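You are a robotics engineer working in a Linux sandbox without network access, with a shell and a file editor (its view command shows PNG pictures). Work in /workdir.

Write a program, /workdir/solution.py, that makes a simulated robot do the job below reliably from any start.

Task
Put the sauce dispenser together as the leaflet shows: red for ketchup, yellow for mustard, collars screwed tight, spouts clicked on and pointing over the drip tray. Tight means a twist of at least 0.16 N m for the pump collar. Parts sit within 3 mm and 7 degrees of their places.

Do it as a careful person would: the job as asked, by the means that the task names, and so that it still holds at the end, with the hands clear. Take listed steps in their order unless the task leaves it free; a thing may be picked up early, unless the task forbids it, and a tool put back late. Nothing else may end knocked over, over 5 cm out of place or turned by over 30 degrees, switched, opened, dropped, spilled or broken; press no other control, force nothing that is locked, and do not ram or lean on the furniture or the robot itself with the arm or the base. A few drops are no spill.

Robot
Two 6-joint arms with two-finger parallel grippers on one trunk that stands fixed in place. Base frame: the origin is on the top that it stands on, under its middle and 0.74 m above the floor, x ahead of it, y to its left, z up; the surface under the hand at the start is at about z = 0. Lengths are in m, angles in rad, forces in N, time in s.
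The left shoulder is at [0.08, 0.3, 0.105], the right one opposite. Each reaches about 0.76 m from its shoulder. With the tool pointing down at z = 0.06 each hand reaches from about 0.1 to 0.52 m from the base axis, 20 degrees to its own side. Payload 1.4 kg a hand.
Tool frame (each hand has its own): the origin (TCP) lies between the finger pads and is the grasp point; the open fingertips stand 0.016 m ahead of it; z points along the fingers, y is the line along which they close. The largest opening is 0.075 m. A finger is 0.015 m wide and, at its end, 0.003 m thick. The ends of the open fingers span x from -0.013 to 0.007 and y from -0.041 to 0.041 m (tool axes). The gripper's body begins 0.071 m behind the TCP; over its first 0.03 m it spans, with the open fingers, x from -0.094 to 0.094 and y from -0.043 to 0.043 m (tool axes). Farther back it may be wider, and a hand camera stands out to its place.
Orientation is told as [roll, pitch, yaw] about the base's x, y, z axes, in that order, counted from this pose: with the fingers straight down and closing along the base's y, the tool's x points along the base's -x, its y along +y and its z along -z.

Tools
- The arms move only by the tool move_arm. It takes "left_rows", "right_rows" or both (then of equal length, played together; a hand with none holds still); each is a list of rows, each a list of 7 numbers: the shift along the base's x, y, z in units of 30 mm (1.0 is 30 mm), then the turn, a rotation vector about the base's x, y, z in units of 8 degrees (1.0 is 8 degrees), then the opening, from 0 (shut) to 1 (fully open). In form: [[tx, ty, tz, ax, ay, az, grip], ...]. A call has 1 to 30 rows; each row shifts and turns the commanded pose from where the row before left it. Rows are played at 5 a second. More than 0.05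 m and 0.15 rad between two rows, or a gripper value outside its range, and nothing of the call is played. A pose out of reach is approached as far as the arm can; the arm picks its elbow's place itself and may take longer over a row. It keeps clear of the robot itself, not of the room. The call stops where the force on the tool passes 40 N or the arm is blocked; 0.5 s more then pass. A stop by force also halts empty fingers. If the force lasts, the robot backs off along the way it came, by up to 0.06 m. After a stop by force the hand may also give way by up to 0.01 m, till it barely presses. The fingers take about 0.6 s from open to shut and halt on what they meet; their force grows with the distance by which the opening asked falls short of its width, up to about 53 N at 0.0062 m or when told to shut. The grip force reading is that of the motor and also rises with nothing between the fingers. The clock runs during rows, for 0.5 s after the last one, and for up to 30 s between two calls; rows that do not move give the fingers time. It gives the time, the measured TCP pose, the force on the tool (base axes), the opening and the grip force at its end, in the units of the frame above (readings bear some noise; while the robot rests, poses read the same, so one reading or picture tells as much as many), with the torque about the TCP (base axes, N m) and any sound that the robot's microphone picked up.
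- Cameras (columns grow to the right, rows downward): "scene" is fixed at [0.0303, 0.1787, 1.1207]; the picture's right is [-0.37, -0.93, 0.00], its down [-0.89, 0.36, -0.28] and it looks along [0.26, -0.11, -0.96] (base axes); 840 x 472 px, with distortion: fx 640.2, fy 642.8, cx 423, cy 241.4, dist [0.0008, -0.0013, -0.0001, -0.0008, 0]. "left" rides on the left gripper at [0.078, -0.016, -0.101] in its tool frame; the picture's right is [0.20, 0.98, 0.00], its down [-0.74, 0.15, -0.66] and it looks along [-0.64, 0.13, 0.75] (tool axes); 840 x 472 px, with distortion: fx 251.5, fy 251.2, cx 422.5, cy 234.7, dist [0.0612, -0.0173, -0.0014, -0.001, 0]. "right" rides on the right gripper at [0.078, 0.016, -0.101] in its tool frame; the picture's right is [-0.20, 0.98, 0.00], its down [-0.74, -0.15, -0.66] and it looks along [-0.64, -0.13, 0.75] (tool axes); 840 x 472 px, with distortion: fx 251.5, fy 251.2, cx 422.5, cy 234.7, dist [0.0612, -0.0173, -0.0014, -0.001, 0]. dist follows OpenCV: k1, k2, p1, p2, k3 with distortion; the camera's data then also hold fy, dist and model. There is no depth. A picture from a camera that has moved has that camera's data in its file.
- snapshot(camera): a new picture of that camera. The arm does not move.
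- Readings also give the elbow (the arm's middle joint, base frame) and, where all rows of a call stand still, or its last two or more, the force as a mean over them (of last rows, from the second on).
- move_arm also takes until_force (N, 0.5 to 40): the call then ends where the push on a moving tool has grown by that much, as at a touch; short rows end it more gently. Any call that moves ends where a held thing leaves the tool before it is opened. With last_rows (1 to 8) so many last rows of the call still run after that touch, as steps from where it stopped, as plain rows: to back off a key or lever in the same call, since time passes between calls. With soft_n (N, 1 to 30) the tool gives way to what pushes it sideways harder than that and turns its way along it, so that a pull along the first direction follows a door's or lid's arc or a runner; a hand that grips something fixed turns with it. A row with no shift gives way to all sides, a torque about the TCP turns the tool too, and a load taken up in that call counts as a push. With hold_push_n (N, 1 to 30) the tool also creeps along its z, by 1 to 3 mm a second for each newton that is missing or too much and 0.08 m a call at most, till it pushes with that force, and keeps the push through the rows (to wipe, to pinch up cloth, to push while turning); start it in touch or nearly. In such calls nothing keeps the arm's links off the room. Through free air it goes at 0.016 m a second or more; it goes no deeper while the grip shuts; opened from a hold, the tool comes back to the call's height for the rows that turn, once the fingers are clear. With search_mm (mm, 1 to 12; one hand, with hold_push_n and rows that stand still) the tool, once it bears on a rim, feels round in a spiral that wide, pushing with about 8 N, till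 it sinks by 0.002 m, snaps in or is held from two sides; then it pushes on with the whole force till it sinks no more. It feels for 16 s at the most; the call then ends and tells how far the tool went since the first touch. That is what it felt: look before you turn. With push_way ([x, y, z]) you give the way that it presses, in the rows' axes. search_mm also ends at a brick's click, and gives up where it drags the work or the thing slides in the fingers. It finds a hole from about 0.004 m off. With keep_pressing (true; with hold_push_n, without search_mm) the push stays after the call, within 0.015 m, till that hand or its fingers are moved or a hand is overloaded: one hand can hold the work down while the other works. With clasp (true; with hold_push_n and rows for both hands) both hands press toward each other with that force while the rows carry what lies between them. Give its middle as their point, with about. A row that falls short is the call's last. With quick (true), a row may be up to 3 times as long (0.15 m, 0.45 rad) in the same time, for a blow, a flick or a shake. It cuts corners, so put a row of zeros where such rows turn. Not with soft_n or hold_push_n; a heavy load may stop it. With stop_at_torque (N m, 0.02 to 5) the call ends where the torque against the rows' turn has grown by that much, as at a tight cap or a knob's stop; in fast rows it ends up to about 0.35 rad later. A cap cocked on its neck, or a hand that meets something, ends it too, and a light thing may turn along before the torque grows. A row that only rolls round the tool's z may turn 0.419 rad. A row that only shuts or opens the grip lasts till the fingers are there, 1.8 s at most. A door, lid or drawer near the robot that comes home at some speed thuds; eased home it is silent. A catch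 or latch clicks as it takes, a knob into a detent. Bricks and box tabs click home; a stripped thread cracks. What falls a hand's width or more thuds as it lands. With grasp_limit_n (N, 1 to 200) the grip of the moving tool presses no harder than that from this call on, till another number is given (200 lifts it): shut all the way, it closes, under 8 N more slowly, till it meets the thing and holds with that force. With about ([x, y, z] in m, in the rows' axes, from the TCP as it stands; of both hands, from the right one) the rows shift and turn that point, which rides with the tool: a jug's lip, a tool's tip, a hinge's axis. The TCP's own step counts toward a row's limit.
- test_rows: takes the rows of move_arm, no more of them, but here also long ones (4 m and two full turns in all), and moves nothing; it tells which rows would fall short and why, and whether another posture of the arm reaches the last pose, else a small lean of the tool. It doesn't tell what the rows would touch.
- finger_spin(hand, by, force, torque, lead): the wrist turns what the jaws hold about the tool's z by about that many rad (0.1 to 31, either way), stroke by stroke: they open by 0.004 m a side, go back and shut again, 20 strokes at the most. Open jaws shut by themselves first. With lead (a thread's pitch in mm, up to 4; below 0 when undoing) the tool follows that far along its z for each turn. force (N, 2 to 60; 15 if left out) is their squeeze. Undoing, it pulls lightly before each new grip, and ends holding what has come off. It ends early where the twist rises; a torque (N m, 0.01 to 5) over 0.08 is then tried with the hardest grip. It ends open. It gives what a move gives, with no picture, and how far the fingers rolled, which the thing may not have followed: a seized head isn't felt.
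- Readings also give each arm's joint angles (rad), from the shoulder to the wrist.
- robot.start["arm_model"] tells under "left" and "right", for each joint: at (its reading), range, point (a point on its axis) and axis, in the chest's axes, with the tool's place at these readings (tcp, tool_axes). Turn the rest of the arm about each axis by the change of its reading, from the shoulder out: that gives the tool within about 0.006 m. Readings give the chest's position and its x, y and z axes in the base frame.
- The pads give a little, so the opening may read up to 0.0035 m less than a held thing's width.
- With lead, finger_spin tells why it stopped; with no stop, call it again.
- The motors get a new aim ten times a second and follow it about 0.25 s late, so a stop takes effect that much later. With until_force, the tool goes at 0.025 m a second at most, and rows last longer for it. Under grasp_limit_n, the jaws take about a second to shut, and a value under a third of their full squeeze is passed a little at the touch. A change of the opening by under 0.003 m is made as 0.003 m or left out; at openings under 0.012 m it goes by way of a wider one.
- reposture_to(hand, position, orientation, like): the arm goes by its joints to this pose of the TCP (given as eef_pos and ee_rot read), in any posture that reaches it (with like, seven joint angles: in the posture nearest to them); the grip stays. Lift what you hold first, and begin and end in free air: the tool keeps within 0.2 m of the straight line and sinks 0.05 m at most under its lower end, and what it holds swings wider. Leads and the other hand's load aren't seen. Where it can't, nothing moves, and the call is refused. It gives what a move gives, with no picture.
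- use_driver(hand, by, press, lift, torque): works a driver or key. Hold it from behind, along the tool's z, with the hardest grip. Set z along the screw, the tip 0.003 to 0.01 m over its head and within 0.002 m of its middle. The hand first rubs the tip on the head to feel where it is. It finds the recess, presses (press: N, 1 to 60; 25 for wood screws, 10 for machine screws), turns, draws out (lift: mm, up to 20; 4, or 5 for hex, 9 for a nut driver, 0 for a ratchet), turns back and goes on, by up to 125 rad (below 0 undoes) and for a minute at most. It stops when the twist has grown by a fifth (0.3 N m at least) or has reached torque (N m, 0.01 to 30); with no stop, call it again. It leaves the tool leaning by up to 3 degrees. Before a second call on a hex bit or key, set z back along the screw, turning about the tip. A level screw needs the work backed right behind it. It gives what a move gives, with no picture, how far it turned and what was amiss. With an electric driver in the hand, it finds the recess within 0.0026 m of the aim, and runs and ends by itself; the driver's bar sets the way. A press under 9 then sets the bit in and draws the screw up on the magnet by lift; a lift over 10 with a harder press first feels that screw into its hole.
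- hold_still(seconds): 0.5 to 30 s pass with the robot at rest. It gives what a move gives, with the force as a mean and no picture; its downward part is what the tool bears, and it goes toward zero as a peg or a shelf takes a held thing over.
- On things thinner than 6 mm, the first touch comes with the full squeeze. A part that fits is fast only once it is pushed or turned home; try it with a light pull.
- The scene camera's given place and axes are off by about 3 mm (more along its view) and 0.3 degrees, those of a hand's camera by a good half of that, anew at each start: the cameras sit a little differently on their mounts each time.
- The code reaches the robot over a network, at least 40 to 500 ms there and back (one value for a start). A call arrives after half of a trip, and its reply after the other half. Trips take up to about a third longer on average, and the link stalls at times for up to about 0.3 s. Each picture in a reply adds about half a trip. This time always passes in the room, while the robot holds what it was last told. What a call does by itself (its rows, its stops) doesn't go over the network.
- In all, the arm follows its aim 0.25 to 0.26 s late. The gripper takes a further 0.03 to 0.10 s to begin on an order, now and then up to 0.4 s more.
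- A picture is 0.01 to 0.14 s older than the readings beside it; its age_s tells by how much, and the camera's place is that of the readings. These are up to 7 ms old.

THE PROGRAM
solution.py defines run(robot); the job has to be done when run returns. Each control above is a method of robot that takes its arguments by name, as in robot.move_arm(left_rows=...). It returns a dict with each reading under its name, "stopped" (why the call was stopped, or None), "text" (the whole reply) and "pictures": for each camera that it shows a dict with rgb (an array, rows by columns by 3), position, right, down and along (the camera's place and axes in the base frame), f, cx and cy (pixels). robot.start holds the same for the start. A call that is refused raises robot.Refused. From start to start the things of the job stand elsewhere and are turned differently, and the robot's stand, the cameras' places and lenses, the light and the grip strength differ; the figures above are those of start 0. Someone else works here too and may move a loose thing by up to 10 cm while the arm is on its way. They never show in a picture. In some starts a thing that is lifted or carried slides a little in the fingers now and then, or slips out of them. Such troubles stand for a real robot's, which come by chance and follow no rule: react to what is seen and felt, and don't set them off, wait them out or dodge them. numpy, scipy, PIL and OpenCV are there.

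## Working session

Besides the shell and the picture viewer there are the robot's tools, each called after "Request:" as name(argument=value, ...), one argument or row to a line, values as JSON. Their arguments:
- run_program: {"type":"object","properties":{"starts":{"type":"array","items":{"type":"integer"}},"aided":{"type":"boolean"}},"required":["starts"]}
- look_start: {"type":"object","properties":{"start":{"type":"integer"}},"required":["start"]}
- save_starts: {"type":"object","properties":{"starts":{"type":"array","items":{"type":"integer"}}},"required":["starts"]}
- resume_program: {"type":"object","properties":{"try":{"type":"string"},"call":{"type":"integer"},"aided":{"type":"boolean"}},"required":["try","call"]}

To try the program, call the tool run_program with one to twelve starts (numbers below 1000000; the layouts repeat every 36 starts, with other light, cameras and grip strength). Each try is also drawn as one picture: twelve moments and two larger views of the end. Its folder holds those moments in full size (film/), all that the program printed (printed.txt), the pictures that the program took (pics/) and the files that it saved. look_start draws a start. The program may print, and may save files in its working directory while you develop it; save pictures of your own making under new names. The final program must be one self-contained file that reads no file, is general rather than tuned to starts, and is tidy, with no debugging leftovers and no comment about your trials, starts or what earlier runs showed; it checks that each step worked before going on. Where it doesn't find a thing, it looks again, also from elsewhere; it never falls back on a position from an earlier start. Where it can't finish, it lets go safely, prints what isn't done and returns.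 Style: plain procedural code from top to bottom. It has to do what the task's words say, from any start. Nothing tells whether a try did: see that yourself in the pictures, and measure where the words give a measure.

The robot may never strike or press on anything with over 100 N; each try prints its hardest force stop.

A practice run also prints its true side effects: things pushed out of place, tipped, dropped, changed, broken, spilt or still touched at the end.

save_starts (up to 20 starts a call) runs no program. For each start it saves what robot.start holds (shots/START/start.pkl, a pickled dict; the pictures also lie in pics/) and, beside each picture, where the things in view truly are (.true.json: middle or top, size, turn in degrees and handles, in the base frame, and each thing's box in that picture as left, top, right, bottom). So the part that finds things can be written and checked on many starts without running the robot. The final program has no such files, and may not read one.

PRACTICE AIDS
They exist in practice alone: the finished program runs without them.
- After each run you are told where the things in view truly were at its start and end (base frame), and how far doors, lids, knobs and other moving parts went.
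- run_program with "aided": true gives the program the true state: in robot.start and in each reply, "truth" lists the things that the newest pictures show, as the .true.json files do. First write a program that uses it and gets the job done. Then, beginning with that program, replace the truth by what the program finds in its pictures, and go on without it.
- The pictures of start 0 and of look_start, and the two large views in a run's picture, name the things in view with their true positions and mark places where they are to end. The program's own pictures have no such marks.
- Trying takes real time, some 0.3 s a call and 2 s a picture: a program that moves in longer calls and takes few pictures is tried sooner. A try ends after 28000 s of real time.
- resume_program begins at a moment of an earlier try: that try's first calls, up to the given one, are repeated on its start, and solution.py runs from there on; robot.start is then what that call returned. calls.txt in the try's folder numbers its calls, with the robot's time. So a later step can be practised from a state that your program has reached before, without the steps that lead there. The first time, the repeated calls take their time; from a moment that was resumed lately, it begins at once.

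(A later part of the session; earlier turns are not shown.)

```bash
cd /workdir; cat src/h_calib.py src/k_job.py dev.py
```

```text
# ---------------------------------------------------------------- calibrating the arms

def landmarks():
    return [t for t in S.things if t.state == "loose" and t.kind not in ("spring", "ball")]


def tool_error(hand, q, calibration):
    return true_links(hand, q, calibration)[-1][:3, 3] - links(hand, q)[-1][:3, 3]


def guess_wrist(hand, views):
    """Tries the wrist's joint offsets on a grid, for those that lay the map best over the pictures' edges."""
    scorers = [(view, *edge_scorer(view, landmarks())) for view in views]

    def calibration_for(offsets):
        calibration = np.r_[0, 0, 0, offsets, np.zeros(9)]
        calibration[6:9] = -tool_error(hand, S.home[hand], calibration)
        return calibration

    def merit(calibration):
        total = 0
        for view, points, rate in scorers:
            view.T = camera_at(hand, view.q, calibration)
            total += rate(project(view, points))
        return total

    best = np.zeros(3)
    for steps in (np.arange(-7.5, 7.6, 1.5), np.arange(-1, 1.1, 0.5)):
        grid = best + np.array(np.meshgrid(steps, steps, steps)).reshape(3, -1).T * DEG
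        best = max(grid, key=lambda offsets: merit(calibration_for(offsets)) - norm(offsets))
    return calibration_for(best)


def adjust_all(views, reaches):
    """Fits the arms, the scene camera and the things' places to all pictures together.

    Gives for each picture the share of the expected edges that it confirms.
    """
    things = landmarks()
    first = {"left": 0, "right": 15, "scene": 30, "things": 36, "views": 36 + 3 * len(things)}
    doubt = np.r_[ARM_DOUBT, ARM_DOUBT, [4 * MM] * 3, [0.3 * DEG] * 3, [10 * MM, 10 * MM, 5 * DEG] * len(things),
                  ([0.5 * MM] * 3 + [0.15 * DEG] * 3) * len(views)]
    belief = np.diag(doubt ** -2.0)
    for hand in SIDE:  # at the start, the tool is about where it is read
        J = np.zeros((3, len(doubt)))
        J[:, first[hand]:first[hand] + 15] = np.array([tool_error(hand, S.home[hand], e) - tool_error(hand, S.home[hand], 0 * e)
                                                       for e in np.eye(15) * 1e-5]).T / 1e-5
        belief += J.T @ J / (4 * MM) ** 2
    x = np.zeros(len(doubt))
    x[:36] = np.r_[S.calibration["left"], S.calibration["right"], S.scene_error]
    before = [thing.T for thing in things]

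    def camera(k, x):
        view, at = views[k], first[views[k].camera]
        if view.camera == "scene":
            return nudged(view.given, x[at:at + 6])
        return nudged(camera_at(view.camera, view.q, x[at:at + 15]), x[first["views"] + 6 * k:][:6])

    for reach in reaches:
        blocks, matches = [], []
        for k, view in enumerate(views):
            view.T = camera(k, x)
            columns = np.r_[first[view.camera] + np.arange(6 if view.camera == "scene" else 15), first["views"] + 6 * k + np.arange(6)]
            moves = np.array([difference(camera(k, x + 1e-5 * (np.arange(len(x)) == c)), view.T) for c in columns]).T / 1e-5
            within = min(reach, 3) if view.camera == "scene" else reach
            found = [(n, edge_terms(view, thing, thing.T[:3, 3], within)) for n, thing in enumerate(things)]
            found = [(n, terms) for n, terms in found if terms]
            for n, terms in found:
                lever = things[n].T[:3, 3] - view.T[:3, 3]
                J = -terms.J @ np.vstack([moves[:3] + np.cross(moves[3:].T, lever).T, moves[3:]])
                blocks.append((terms, within, np.c_[J, terms.J[:, [0, 1, 5]]], np.r_[columns, first["things"] + 3 * n + np.arange(3)]))
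            matches.append(confirmed([terms for _, terms in found]))
        step = np.zeros(len(x))
        for _ in range(4):
            H, g = belief.copy(), -belief @ x
            for terms, within, J, columns in blocks:
                weighted = J.T * robust(terms, terms.offsets - J @ step[columns], within) * 0.3
                H[np.ix_(columns, columns)] += weighted @ J
                g[columns] += weighted @ terms.offsets
            step = np.linalg.solve(H, g)
        x += step
        for n, thing in enumerate(things):
            dx, dy, spin = x[first["things"] + 3 * n:][:3]
            thing.T = nudged(before[n], np.array([dx, dy, 0, 0, 0, spin]))
    S.calibration, S.scene_error = {"left": x[:15], "right": x[15:30]}, x[30:36]
    return matches


def lookout(hand, swing, out, height, tilt, roll=0):
    """Joint readings, one or none, that hold the hand in free air at that place, tilted outward by that much or a little more."""
    T = shift(*base_of(hand)) @ turn("z", swing) @ shift(out, 0, height) @ turn("y", -(tilt + np.arange(0, 25, 5)) * DEG)
    q = joints_for(hand, T @ DOWN @ turn("z", -roll * SIDE[hand] * DEG))
    q = q[joint_room(q) > 0.06][:1]
    return list(q[clearance(hand, q, FULL_OPENING) > 30 * MM]) if len(q) else []


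def lookouts(hand, target):
    """Joint readings from which the hand's camera sees the target from above, in varied postures."""
    toward = target[:2] - base_of(hand)[:2]
    near = np.clip(norm(toward) - 0.16, 0.14, 0.4)
    for swing, out, *rest in ((0, 0, 0.25, 20, 0), (0.45, 0.08, 0.22, 25, -55), (-0.45, 0.08, 0.22, 25, 55), (0.15, 0.12, 0.22, 30, -10),
                              (-0.3, -0.05, 0.2, 10, 10), (0.5, 0, 0.2, 15, 0), (0, -0.08, 0.3, 30, 30), (0.2, -0.1, 0.26, 20, -30)):
        yield from lookout(hand, np.arctan2(toward[1], toward[0]) + swing * SIDE[hand], max(near + out, 0.14), *rest)


def panorama(hand):
    """Joint readings from which the hand's camera sees the whole table, from high up near the arm's base."""
    for swing in (0.95, 0.1, -0.75):
        yield from lookout(hand, swing * SIDE[hand], 0.17, 0.28, 35)


def pictures_from(hand, stations, count):
    views, S.slack[hand] = [], np.eye(4)
    for q in stations:
        if len(views) < count and travel(hand, q):
            views.append(look(hand))
    return views


def calibrate(views, stations):
    """Adds each hand's pictures from its stations to the views, and calibrates both arms on them all."""
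    for hand in SIDE:
        views += pictures_from(hand, stations(hand), 5)
        park(hand)
        S.calibration[hand] = guess_wrist(hand, [view for view in views if view.camera == hand])
    matches = adjust_all(views, (10, 7, 5, 3, 2, 2))
    log("calibration", np.round(matches, 2))  #DEV
    log("  ", {h: (np.round(c[:6] / DEG, 2), np.round(c[6:12] / MM, 1)) for h, c in S.calibration.items()})  #DEV


# ---------------------------------------------------------------- the job

STEPS = [("tray", "front")] + [(kind, place) for kind in ("barrel", "ball", "spring", "plunger", "collar", "spout")
                               for place in ("red", "yellow")]


def still_missing():
    return [thing for thing in S.missing if thing.kind != "rest"]


def scene_views():
    """Pictures of the scene camera with the arms parked in two ways, so that they hide nothing in both."""
    views = []
    for swing in (-0.15, 1.0):
        for hand in SIDE:
            park(hand, (swing, swing + 0.3, swing - 0.3))
        views.append(look("scene"))
        mark("scene", views[-1])  #DEV
    return views


def look_around(views):
    """Looks all round both arms with the hand cameras till nothing is missing."""
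    for swing in (0, -0.8, 0.8, -1.6, 1.6, -2.2):
        for hand in SIDE:
            if still_missing() and park(OTHER[hand]):
                stations = [q for out in (0.28, 0.18) for q in lookout(hand, swing * SIDE[hand], out, 0.25, 20)]
                views += pictures_from(hand, stations, 1)
                mark("around", views[-1])  #DEV
                update_map(views)


def map_afresh(views, things):
    for thing in things:
        lose(thing, may_lie=False)
    update_map(views)
    map_room(views)
    log("MAP", [(t.kind, terr(t)) for t in S.things if terr(t) is None or norm(terr(t)[:2]) > 7], "missing", [t.kind for t in S.missing])  #DEV


def survey():
    """Maps the table and calibrates the arms: roughly from afar, then well from near the dispenser."""
    views = [view_of("scene", S.robot.start["pictures"]["scene"])]
    for hand in SIDE:
        travel(hand, np.r_[S.q[hand][0], TUCKED[1:]])
    views += scene_views()
    map_afresh(views, [])
    calibrate(views, panorama)
    map_afresh(views, loose())
    if not loose("dispenser"):
        look_around(views)
    need(loose("dispenser"), "the dispenser is nowhere to be seen")
    calibrate(views, lambda hand: lookouts(hand, middle_of(S.dispenser)))
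    map_afresh(views, loose("ball") + loose("spring"))
    look_around(views)
    map_room(views)
    for view in views:  #DEV
        mark("survey", view)  #DEV


def find_again():
    """Looks for what has gone missing: from above, from near where it was last seen, and all round."""
    views = scene_views()
    for thing in still_missing():
        place = middle_of(thing) * [1, 1, 0]
        hand = min(SIDE, key=lambda hand: abs(norm(place - base_of(hand)) - 0.35))
        if thing.may_lie and park(OTHER[hand]):
            views += pictures_from(hand, lookouts(hand, place), 3)
    update_map(views)
    for view in views[2:]:  #DEV
        mark("again", view)  #DEV
    look_around(views)
    for thing in S.missing:
        thing.sought = True
    return views


def parts_for(kind, place):
    return [thing for thing in loose(kind) if thing.colour in (None, place)]


def bring(kind, place):
    """Picks up a part for the place, by way of a spot on the table if need be. Gives the hand that has it."""
    for _ in range(4):
        views = [look("scene")]
        forget_moved(views)
        if any(thing.kind in (kind, "dispenser") or not thing.sought for thing in still_missing()):
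            views = find_again()
        if not parts_for(kind, place):
            S.ghosts = []
            update_map(views)
        need(parts_for(kind, place), f"the {kind} is nowhere to be seen")
        need(loose("dispenser"), "the dispenser is nowhere to be seen")
        S.slack = {hand: np.eye(4) for hand in SIDE}
        plan = plan_move(parts_for(kind, place), place)
        need(np.isfinite(plan.cost), f"no hand can reach the {kind}")
        pick(plan)
        if plan.direct:
            return plan.hand
        set_down(plan.hand, plan.goal)
    raise Setback(f"no hand can bring the {kind} to its place")


def recover():
    """Leaves both hands empty and clear of things."""
    for hand in SIDE:
        thing = S.held[hand]
        if thing and holding(hand):
            attempt(put_aside, hand)
        if S.held[hand]:
            let_go(hand)
            lose(thing)
        elif clearance(hand, S.q[hand][None], S.opening[hand])[0] < 15 * MM:
            set_grip(hand, S.opening[hand] + 15 * MM * (S.grip[hand] == 0))
            back_off(hand)


def attempt(action, *arguments):
    """True if the action gets done."""
    try:
        action(*arguments)
        return True
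    except (Setback, S.robot.Refused, np.linalg.LinAlgError) as trouble:
        print("Setback:", trouble)
        log("SETBACK", trouble)  #DEV
        return False


def do_step(kind, place):
    if not fitted(kind, place):
        fit(bring(kind, place), place)
    if kind == "collar":
        screw_down(place)
    if kind == "spout":
        aim_spouts()


def carry_out(kind, place):
    """Does one step. After a setback it is tried again, by preference with another hold."""
    S.failed = []
    for _ in range(8):
        S.plan = None
        if attempt(do_step, kind, place):
            log("DONE", kind, place)  #DEV
            return True
        S.failed += [S.plan] if S.plan else []
        attempt(recover)
    return False


def run(robot):
    begin(robot)
    steps = list(STEPS)
    if attempt(survey):
        checkpoint(steps)  #DEV
        while steps and carry_out(*steps[0]):
            steps.pop(0)
            checkpoint(steps)  #DEV
    for hand in SIDE:
        park(hand)
    print("Not done: " + ", ".join(f"{kind} ({place})" for kind, place in steps) if steps else "The dispenser is put together.")


# ================================================================ DEV
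import sys as _sys, pickle as _pickle, copy as _copy, time as _time, traceback as _tb, os as _os
np.set_printoptions(precision=3, suppress=True, linewidth=200)
D = SimpleNamespace(held='', bear='', sunk=[], points=[], cands=[], found=lambda t, f: log('  found', t.kind, t.colour, np.round(sorted([x[0] for x in f])[::-1][:4], 2), t.T[:2, 3], 'err', terr(t)), calls=[], truth={}, out=None, views=[], n=0, t0=_time.process_time())
KIND = {'sauce dispenser': 'dispenser', 'drip tray': 'tray', 'pump barrel': 'barrel', 'valve ball': 'ball', 'pump spring': 'spring',
        'pump plunger': 'plunger', 'pump collar': 'collar', 'pump spout': 'spout', 'ball rest': 'rest'}


def log(*a):
    print(f"[{D.n} {getattr(S, 'reply', {}).get('time', 0):.0f}s]", *a, file=D.out or _sys.stdout, flush=True)


class Rec:
    def __init__(self, robot):
        self.r, self.start, self.Refused = robot, robot.start, robot.Refused
        D.calls.append(('start', {}, robot.start))
        D.truth = robot.start.get('truth')

    def __getattr__(self, name):
        def call(**kw):
            try:
                r = getattr(self.r, name)(**kw)
            except self.Refused as e:
                log('REFUSED', name, e); D.calls.append((name, kw, str(e)))
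                raise
            D.n += 1
            std = ('time', 'left_', 'right_', 'chest', 'stops so far', 'left joints', 'right joints', 'truth')
            note = ' | '.join(l for l in r['text'].split('\n') if not l.startswith(std))
            if name != 'snapshot' and (note or r['stopped']):
                log('  NOTE', name, r['stopped'], note[:400])
            if r.get('truth') and name == 'snapshot':
                D.truth = r['truth']
            slim = dict(r)
            if r.get('pictures'):
                slim['pictures'] = {c: {k: (v if k != 'rgb' else D.n) for k, v in p.items()} for c, p in r['pictures'].items()}
            D.calls.append((name, kw, slim))
            return r
        return call


def true_things(truth=None):
    out = []
    for t in truth or D.truth or []:
        if t['name'] in KIND:
            k = KIND[t['name']]
            T = shift(*t['centre'][:2], t['foot_top_z'][0]) @ turn('z', t['yaw'] * DEG)
            out.append((k, T @ shift(y=0.035) if k == 'spout' else T, t))
    return out


def truth_of(thing):
    c = [(norm(np.array(t['centre']) - middle_of(thing)), T, t) for k, T, t in true_things() if k == thing.kind]
    return min(c, key=lambda x: x[0])[2] if c else None


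def brief(t):
    return t and (t['name'], t['centre'], t['yaw'], t['tilt'], t['foot_top_z'])


def mark(tag, view):
    """Keeps the program's belief at a picture, for drawing it later."""
    D.views.append(dict(tag=tag, n=view.n, camera=view.camera, T=view.T.copy(), f=view.f, centre=view.centre, dist=view.dist,
                        things=_copy.deepcopy(S.things), q=dict(S.q), opening=dict(S.opening), calibration=dict(S.calibration),
                        robot=np.packbits(view.robot), truth=D.truth, grip=dict(S.grip), held={h: bool(t) for h, t in S.held.items()},
                        extra={k: _copy.deepcopy(getattr(S, k)) for k in ('scene_error', 'slack')}))


def terr(thing):
    t = truth_of(thing)
    if not t:
        return None
    e = (middle_of(thing) - t['centre']) / MM
    if thing.kind in HEADINGS:
        period = 360 if thing.kind in ('spout', 'dispenser') else 180
        e = np.r_[e, (heading(thing.T) / DEG - t['yaw'] + period / 2) % period - period / 2]
    return e.round(1)


def rel_err(thing):
    e, d = terr(thing), terr(S.dispenser)
    return None if e is None or d is None else ((e[:3] - d[:3]).round(1), truth_of(thing)['tilt'])


def checkpoint(steps):
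    state = {k: v for k, v in vars(S).items() if k not in ('robot', 'reply')}
    state['room'] = np.packbits(S.room == 0)
    D.points.append((D.n, list(steps), _copy.deepcopy(state)))
    dump()


def dump():
    _pickle.dump(dict(calls=D.calls, views=D.views, points=D.points, first=getattr(D, 'first', None)), open('log.pkl', 'wb'))


_run = run


def run(robot):
    D.out = open('dbg.txt', 'w')
    robot = Rec(robot)
    try:
        if RESUME:
            resumed(robot, *RESUME)
        else:
            _run(robot)
    except Exception:
        log(_tb.format_exc())
        print(_tb.format_exc()[-600:])
    log('cpu', round(_time.process_time() - D.t0), 'rss', __import__('resource').getrusage(0).ru_maxrss // 1000)
    dump()


def resume(robot, run, n):
    """Takes up the state that an earlier try had at its checkpoint at call n."""
    lg = _pickle.load(open(f'/workdir/runs/{run}/log.pkl', 'rb'))
    D.first = lg.get('first') or lg['calls'][0][2]
    _, steps, state = [p for p in lg['points'] if p[0] == n][0]
    S.failed = []
    vars(S).update(state)
    set_room(np.unpackbits(state['room']).reshape(MAP_SIZE) > 0)
    D.n, S.robot = n, robot
    take_readings(robot.start)
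    return steps


def resumed(robot, run, n, then=None):
    steps = resume(robot, run, n)
    if then:
        return globals()[then](steps)
    while steps and carry_out(*steps[0]):
        steps.pop(0)
        checkpoint(steps)
    for hand in SIDE:
        park(hand)
    print('left', steps)
```

```bash
cd /workdir; cat src/i_grasp.py; sed -n 1,215p src/j_handle.py
```

```text
# ---------------------------------------------------------------- choosing grasps

TILTS = np.arange(-57, 76, 3) * DEG
BACK_OFF, LIFT = 45 * MM, 35 * MM


def spins(step, first=0, end=360):
    return turn("z", np.arange(first, end, step) * DEG)


def grips(places, tilts=TILTS, pad=(1, 0, 8)):
    """Tool poses with the pad on each place (a frame on the part, closing along its y), at each tilt."""
    tools = turn("y", -tilts) @ DOWN @ shift(*np.multiply(pad, -MM))
    return (np.reshape(places, (-1, 1, 4, 4)) @ tools).reshape(-1, 4, 4)


def part(kind, width, holds, alike, seat, entry, release, capture, force=200, slop=(1.5, 0.7, 1.5, 0.5, 2, 0.01), room=30):
    """How a part is handled.

    holds: tool poses in its frame. alike: the turns that leave it as it is.
    seat, entry, release: the height of its foot when it is home, where it meets its place, and where it is let go.
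    capture: how far off it may be and still go in. slop: how it may shift and turn in the grip.
    room: by how much the fingers open beyond its width.
    """
    others = hand_balls("left", width * MM)[2 * len(FINGER_BALLS):]
    holds = holds[(distance_to(kind, apply(holds, others[:, :3])) - others[:, 3]).min(1) > 0]
    return kind, SimpleNamespace(width=width * MM, opening=min((width + room) * MM, FULL_OPENING), holds=holds, alike=alike,
                                 seat=seat * MM, entry=entry * MM, release=release * MM, capture=capture * MM, force=force, slop=slop)


ROUND = spins(6)
TRAY_HOLDS = grips([shift(0, -23 * MM, 19 * MM) @ spin @ shift(x * MM) for spin in spins(180) for x in (-30, -45, -60, -75)]
                   + [shift(93 * MM, 0, 19 * MM) @ spin for spin in spins(180, 90)], TILTS[TILTS > -16 * DEG])
SPOUT_HOLDS = grips(shift(z=14 * MM) @ np.r_[spins(10, 50, 131), spins(10, 250, 291)], TILTS[TILTS > -37 * DEG])
SPOUT_HOLDS = SPOUT_HOLDS[distance_to("spout", apply(SPOUT_HOLDS, hand_balls("left", 36 * MM)[:, :3])).min(1) > 1.5 * MM]
BALL_TURNS = (ROUND[:, None] @ shift(z=9.5 * MM) @ turn("y", -TILTS[TILTS > -37 * DEG]) @ shift(z=-9.5 * MM)).reshape(-1, 4, 4)
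PARTS = dict([
    part("tray", 2, TRAY_HOLDS, spins(180), 4, 13, 5, 2.5, slop=(1.5, 0.7, 1.5, 2, 2, 0.7), room=20),
    part("barrel", 36, grips(shift(z=93 * MM)), ROUND, 29, 104, 31, 2.4),
    part("ball", 19, grips(shift(z=9.5 * MM), np.zeros(1), (1, 0, 9.5)), BALL_TURNS, 33.5, 124, 128.5, 4, force=25, room=22),
    part("spring", 26, grips(shift(z=32 * MM)), ROUND, 55, 126, 108, 1.1, slop=(2, 1, 2, 1, 1, 0.01)),
    part("plunger", 13, grips(shift(z=68 * MM)), ROUND, 95, 126, 97, 2.4),
    part("collar", 47.4, grips(shift(z=34 * MM)), ROUND, 92, 139, 102, 2.2),
    part("spout", 34, SPOUT_HOLDS, spins(360), 163, 175, 164, 1.5, slop=(1.5, 0.7, 1.5, 0.5, 2, 2)),
])
BARREL_MOUTH = 110 * MM  # the height of the collar's foot where its bore meets the barrel
ROD_TOP = PARTS["spout"].entry


def approach_height(kind):
    """Where a part's foot comes to before it goes down to its place; a collar has to clear the rod."""
    return (ROD_TOP if kind == "collar" else PARTS[kind].entry) + 16 * MM


def strain(hand, tools, opening, skip):
    """How awkward each tool pose is; infinite where the hand can't go."""
    q = joints_for(hand, tools)
    room, cost = joint_room(q), np.full(len(tools), np.inf)
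    can = room > 0.035
    if can.any():
        gap = clearance(hand, q[can], opening, skip, at_work=True)
        reach = norm(tools[can, :2, 3] - base_of(hand)[:2], axis=1)
        awkward = 0.03 / room[can] + 0.006 / (np.maximum(gap, 0) + 0.003) + 0.3 * q[can, 4] ** 2 + 0.05 * q[can, 5] ** 2 + reach ** 2
        cost[can] = np.where(gap > -4 * MM, awkward + 4 * ramp(-gap, 0, 4 * MM), np.inf)
    return cost


def stand_offs(hand, tools, opening, skip):
    """For each tool pose, where the hand best waits before closing in (back along its fingers, or above), and the strain there."""
    back, above = tools @ shift(z=-BACK_OFF), shift(z=BACK_OFF) @ tools
    costs = strain(hand, back, opening, skip), strain(hand, above, opening, skip) + 0.5
    return np.where((costs[0] <= costs[1])[:, None, None], back, above), np.minimum(*costs)


def stand_off(hand, tool, skip=None):
    return stand_offs(hand, tool[None], S.opening[hand], skip)[0][0]


def ways_to_hold(hand, thing, T, rise, holds):
    """For each hold of the thing at pose T: the cost of its best version, and that tool pose.

    The hand must also be able to back off, and to lift the thing by rise.
    """
    how = PARTS[thing.kind]
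    tools = (T @ how.alike[:, None] @ holds).reshape(-1, 4, 4)
    cost = 0.5 * np.arccos(-tools[:, 2, 2].clip(-1, 1)) ** 2
    for failed in S.failed:
        cost += 0.5 * (failed.hand == hand) * (np.minimum(*[norm(tools - T, axis=(1, 2)) for T in (failed.take, failed.put)]) < 0.45)
    cost += strain(hand, tools, how.opening, thing) / 2
    can = np.isfinite(cost)
    cost[can] += (strain(hand, shift(z=rise) @ tools[can], how.width, thing) + stand_offs(hand, tools[can], how.opening, thing)[1]) / 2
    cost = cost.reshape(len(how.alike), -1)
    best = cost.argmin(0), np.arange(cost.shape[1])
    off_centre = norm(holds[:, :2, 3], axis=1) ** 2 * 100 * (thing.kind == "tray")
    return cost[best] + off_centre, tools.reshape(*cost.shape, 4, 4)[best]


def options(thing, T, rise=LIFT):
    return {hand: ways_to_hold(hand, thing, T, rise, PARTS[thing.kind].holds) for hand in SIDE}


def easiest(ways):
    return min(ways[hand][0].min() for hand in SIDE)


def cheapest(thing, take, put, goal):
    """The best plan for one hand to take the thing and put it at the goal, from the options for each."""
    hand = min(SIDE, key=lambda hand: (take[hand][0] + put[hand][0]).min())
    costs = take[hand][0] + put[hand][0]
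    k = costs.argmin()
    return SimpleNamespace(thing=thing, hand=hand, cost=costs[k], take=take[hand][1][k], put=put[hand][1][k], goal=goal)


def free_spots(thing):
    """Poses in which the thing can be set down well clear of all else, the handiest first."""
    places = np.array([[x, y, 0] for x in np.arange(0.16, 0.53, 0.04) for y in np.arange(-0.52, 0.53, 0.04)])
    gap = gap_to_things(places + [0, 0, 0.015], np.ptp(POINTS[thing.kind][:, :2], axis=0).min() / 2, thing)
    reach = np.array([norm(places - base_of(hand), axis=1) for hand in SIDE])
    merit = 4 * gap - np.maximum(reach.max(0), 0.36) - 3 * np.maximum(0.22 - reach.min(0), 0)
    chosen = []
    for place in places[np.argsort(-merit)][np.sort(-merit) < 1]:
        if len(chosen) < 14 and all(norm(place - other) > 0.07 for other in chosen):
            poses = spins(45, 0, {"spout": 360, "tray": 180}.get(thing.kind, 1))
            poses = shift(*place) @ (np.r_[poses, spins(60) @ LYING[thing.kind]] if thing.kind in LYING and lying(thing.T) else poses)
            poses = poses[gap_to_things(apply(poses, SURFACE_BALLS[thing.kind][:, :3]), 0, thing).min(1) > 25 * MM]
            chosen += [place] * bool(len(poses))
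            yield from poses


def plan_detour(thing, take, put):
    """The best move to a spot on the table from which a hand can bring the thing to its place. Its cost counts both moves."""
    plans = []
    for spot in free_spots(thing):
        there = options(thing, spot)
        plans.append(cheapest(thing, take, there, spot))
        plans[-1].cost += 1 + min(cheapest(thing, there, put, None).cost, 20 + easiest(there))
    return plans


def plan_clearing(thing):
    """Moves that set aside a part which keeps the hands from the thing."""
    plans, everything = [], S.things
    for other in loose():
        if other.kind in PARTS and 0 < norm(middle_of(other) - middle_of(thing)) < 0.28:
            S.things = [t for t in everything if t is not other]
            freed = easiest(options(thing, thing.T))
            S.things = everything
            if freed < easiest(options(thing, thing.T)) - 2:
                take = options(other, other.T)
                for spot in free_spots(other):
                    if norm(spot[:3, 3] - thing.T[:3, 3]) > 0.25:
                        plans.append(cheapest(other, take, options(other, spot), spot))
                        plans[-1].cost += 3 + freed
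    return plans


def plan_move(things, place):
    """The best plan to bring one of the things to the place, or on its way there."""
    kind = things[0].kind
    goal = S.dispenser.T @ PLACES[place] @ shift(z=PARTS[kind].release)
    ways = [(thing, options(thing, thing.T), options(thing, goal, approach_height(kind) - PARTS[kind].release)) for thing in things]
    plans = [cheapest(*way, goal) for way in ways]
    if min(plan.cost for plan in plans) > 6:
        plans += [plan for way in ways if np.isfinite(easiest(way[1])) for plan in plan_detour(*way)]
        plans += [plan for thing, take, _ in ways if easiest(take) > 4 for plan in plan_clearing(thing)]
    plan = min(plans, key=lambda plan: plan.cost)
    plan.direct = plan.goal is goal
    return plan


# ---------------------------------------------------------------- picking up and setting down

class Setback(Exception):
    """Something didn't go as planned; the step is taken up again."""


def need(condition, trouble):
    if not condition:
        raise Setback(trouble)


def go_to(hand, tool):
    """Travels to a tool pose. What pictures told of the arm's error doesn't hold there."""
    S.slack[hand] = np.eye(4)
    take_readings(S.reply)
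    arrived = travel(hand, joints_for(hand, tool))
    if S.held[hand]:
        need(holding(hand), f"the {S.held[hand].kind} slipped out of the fingers")
    need(arrived, "no free way for the arm")


def add_slack(view, correction):
    """Corrects where the picture's camera, and with it the hand, is believed to be."""
    hand = view.camera
    S.slack[hand], view.T = correction @ S.slack[hand], correction @ view.T
    if S.held[hand]:
        S.held[hand].T = correction @ S.held[hand].T


def see_loose(hand, thing, lift=1.5):
    """Finds the thing in the hand's picture. Gives how far from its supposed place it is.

    lift: by how many mm the hand's height over the table is in doubt.
    """
    view = look(hand)
    find_nozzle(view, thing)
    before, floor = thing.T, lowest(thing)
    if floor > 3.5 * MM and thing.kind != "ball":
        score = match = fit_near(view, thing, before, before, [3, 3, 3, 3, 3, 2 if thing.kind in HEADINGS else 0.01])
    else:
        mask_known([view], thing)
        middle, fits = middle_of(thing), []
        for angle in (0, np.pi) if lying(before) and thing.kind != "spring" else (0,):
            start = shift(*middle) @ turn("z", angle) @ shift(*-middle) @ before
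            thing.T = climb([view], thing, start)
            fits.append((fit_resting(view, thing, start, lift) - 0.1 * bool(angle), thing.T))
        match, thing.T = max(fits, key=lambda fit: fit[0])
        score = evidence([view], thing, thing.T)[0]
        level = shift(z=floor - lowest(thing))
        add_slack(view, level)
        thing.T = level @ thing.T
    log("  loose", thing.kind, round(score, 2), round(match, 2), difference(thing.T, before)[:3] / MM, "err", terr(thing))  #DEV
    mark("loose", view)  #DEV
    if match < 0.3 or score + match < 0.55:
        S.ghosts.append((thing.kind, before[:3, 3]))
        lose(thing)
        raise Setback(f"the {thing.kind} is no longer where it was")
    return norm(thing.T[:3, 3] - before[:3, 3])


def holding(hand):
    return S.opening[hand] > max(PARTS[S.held[hand].kind].width - 5 * MM, 0.8 * MM)


def fit_held(view):
    """The pose near the believed one that lays the held part best over the picture, and how well it does."""
    thing, tool = S.held[view.camera], tool_now(view.camera)
    along = np.cross(tool[:3, 1], thing.T[:3, 2])
    grip = pose(tool[:3, 3], np.array([along, tool[:3, 1], np.cross(along, tool[:3, 1])]).T / [norm(along), 1, norm(along)])
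    believed, fits = thing.T, []
    for drop in (0,) if thing.kind == "tray" else (0, 3, 6, 10):
        thing.T = shift(z=-drop * MM) @ believed
        motion, match = refit(view, [thing], grip, PARTS[thing.kind].slop, np.zeros(6), 0 if drop or thing.kind in SHINY else 0.5)
        fits.append((motion @ thing.T, match - bool(drop) * (0.15 if thing.kind in SHINY else 0.04)))
    thing.T = believed
    return max(fits, key=lambda fit: fit[1])


def check_held(view, just_lifted=False):
    """Measures how the part sits in the fingers. Later on, it counts as slid only if that fits the picture clearly better."""
    thing, tool = S.held[view.camera], tool_now(view.camera)
    need(holding(view.camera), f"the {thing.kind} slipped out of the fingers")
    find_nozzle(view, thing)
    thing.in_hand, before = inv(tool) @ thing.T, refine(view, [thing], tool, [0.3] * 6, reaches=(2, 2))[1]
    for gain in (-1 if just_lifted else 0.1, 0.04, 0.04):
        T, match = fit_held(view)
        D.held = f"held {before:.2f} {match:.2f} {difference(T @ inv(thing.in_hand), tool) / [MM, MM, MM, DEG, DEG, DEG]}" if gain != 0.04 else D.held  #DEV
        if match < before + gain:
            break
        log("    slid?", round(before, 2), round(match, 2), difference(T, thing.T) / [MM, MM, MM, DEG, DEG, DEG]) if gain > 0 else mark("held", view)  #DEV
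        thing.T, thing.in_hand, before = T, inv(tool) @ T, match
    need(before > 0.3, f"the {thing.kind} doesn't sit in the fingers as it should")


def touch_table(hand):
    """Feels for the table with the fingertips, and corrects the hand's believed height by it."""
    tips = np.vstack([(FINGER_HULLS[0][:4] + [0, S.opening[hand] / 2, 0]) * [1, side, 1] for side in (-1, 1)])

    def height():
        return apply(tool_now(hand), tips)[:, 2].min()

    D.sunk = []  #DEV
    if not sink(hand, lambda: height() < -8 * MM) and height() < 5 * MM:
        log("  touched", D.sunk, round(height() / MM, 1), "slack", round(S.slack[hand][2, 3] / MM, 1))  #DEV
        S.slack[hand] = shift(z=-height()) @ S.slack[hand]


def squeezed(hand, thing, hold):
    """The thing's pose in the tool's frame once the pads have centred it and laid it flat."""
    in_hand = inv(tool_now(hand)) @ thing.T
    grip = shift(*(in_hand @ hold)[:3, 3])
    twist = np.cross((in_hand @ hold)[:3, 1], [0, 1, 0]) * (thing.kind != "ball")
    twist -= in_hand[:3, 2] * (twist @ in_hand[:3, 2]) * (thing.kind != "tray")
    return nudged(grip, np.r_[0, -grip[1, 3], 0, twist]) @ inv(grip) @ in_hand


def lift_clear(hand):
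    """Lifts what the hand holds off the table, or out of its place in the dispenser."""
    thing = S.held[hand]
    rise = approach_height(thing.kind) - thing.T[2, 3] if lowest(thing) > 20 * MM else 0
    return glide(hand, shift(z=max(rise, LIFT)) @ tool_now(hand))


def pick(plan):
    """Takes the thing and lifts it. Its frame is then the one that it is to have at the plan's goal."""
    hand, thing, how = plan.hand, plan.thing, PARTS[plan.thing.kind]
    hold, S.plan = inv(thing.T) @ plan.take, plan
    log("PICK", thing.kind, hand, round(plan.cost, 2), "tilt", round(np.arccos(-plan.take[2, 2]) / DEG), round(np.arccos(-plan.put[2, 2]) / DEG), "at", thing.T[:2, 3], "to", plan.goal[:3, 3], "lying" * int(lying(thing.T)))  #DEV
    park(OTHER[hand])
    set_grip(hand, how.opening)
    away = inv(plan.take) @ stand_off(hand, plan.take, thing)
    go_to(hand, plan.take @ away)
    need(see_loose(hand, thing) < 20 * MM, f"the {thing.kind} has been moved")
    settle(hand, thing.T @ hold @ away, 4 * MM)
    need(glide(hand, thing.T @ hold @ shift(*away[:3, 3] / 15), 7 * MM), f"the hand can't get to the {thing.kind}")
    feel = thing.kind == "ball" and lowest(thing) < 3.5 * MM
    if feel:
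        touch_table(hand)
    need(see_loose(hand, thing, 0.01 if feel else 1.5) < 12 * MM, f"the {thing.kind} has been moved")
    settle(hand, thing.T @ hold)
    log("  miss", difference(thing.T @ hold, tool_now(hand))[:3] / MM)  #DEV
    need(norm(difference(thing.T @ hold, tool_now(hand))[:3]) < 4 * MM, f"the hand can't get to the {thing.kind}")
    set_grip(hand, 0, how.force)
    thing.in_hand, thing.state, S.held[hand] = squeezed(hand, thing, hold), "held", thing
    need(holding(hand) and S.opening[hand] < how.width + 4 * MM, f"the fingers missed the {thing.kind}")
    lift_clear(hand)
    need(holding(hand), f"the {thing.kind} slipped out of the fingers")
    if thing.kind != "ball":
        check_held(look(hand), just_lifted=True)
    log("  lifted", round(S.opening[hand] / MM, 1), D.held, "err", terr(thing))  #DEV
    thing.in_hand = thing.in_hand @ hold @ inv(plan.put) @ plan.goal
    take_readings(S.reply)


def sink(hand, done, steps=10):
    """Lets the hand down by the shoulder alone, a little at a time. True once done(), False if it meets something."""
    resync(hand)
    command, lever, stalls = S.q[hand] + DROOP, -jacobian(hand, np.zeros(3))[2, 1], 0
    for _ in range(steps):
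        if done() or stalls == 2:
            break
        before = tool_now(hand)[2, 3]
        command[1] = S.q[hand][1] + DROOP[1] + FRICTION[1] + 0.011 + 0.008 * stalls
        moved = send(hand, [command] * 2) and before - tool_now(hand)[2, 3] > lever * (0.003 + 0.003 * stalls)
        stalls = 0 if moved else stalls + 1 if S.synced[hand] else 2
        D.sunk.append(round(float(tool_now(hand)[2, 3] / MM), 1))  #DEV
    reached = done()
    relax(hand)
    return reached


def back_off(hand):
    return glide(hand, stand_off(hand, tool_now(hand))) or glide(hand, shift(z=BACK_OFF) @ tool_now(hand))


def let_go(hand):
    thing = S.held[hand]
    set_grip(hand, PARTS[thing.kind].opening)
    thing.state, S.held[hand] = "loose", None
    back_off(hand)


def set_down(hand, spot):
    thing = S.held[hand]
    go_to(hand, shift(z=LIFT) @ spot @ inv(thing.in_hand))
    if thing.kind != "ball":
        check_held(look(hand))
    over = shift(z=7 * MM) @ spot @ inv(thing.in_hand)
    glide(hand, over)
    settle(hand, over, 2 * MM)
    D.sunk = []  #DEV
    sink(hand, lambda: lowest(thing) < -8 * MM)
    log("  set down", D.sunk, thing.T[:3, 3])  #DEV
    let_go(hand)
    thing.T = nudged(spot, difference(thing.T, spot) * [1, 1, 0, 0, 0, 1])


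def put_aside(hand):
    """Sets what the hand holds down on the table, as it is held."""
    thing = S.held[hand]
    lift_clear(hand)
    ways = [(*ways_to_hold(hand, thing, spot, LIFT, inv(thing.in_hand)[None]), spot) for spot in free_spots(thing)]
    need(ways, f"no room to set the {thing.kind} down")
    cost, tool, spot = min(ways, key=lambda way: way[0][0])
    need(np.isfinite(cost[0]), f"no room to set the {thing.kind} down")
    thing.in_hand = inv(tool[0]) @ spot
    set_down(hand, spot)


# ---------------------------------------------------------------- fitting a part

def seat_of(kind, place):
    return PLACES[place] @ shift(z=PARTS[kind].seat)
```

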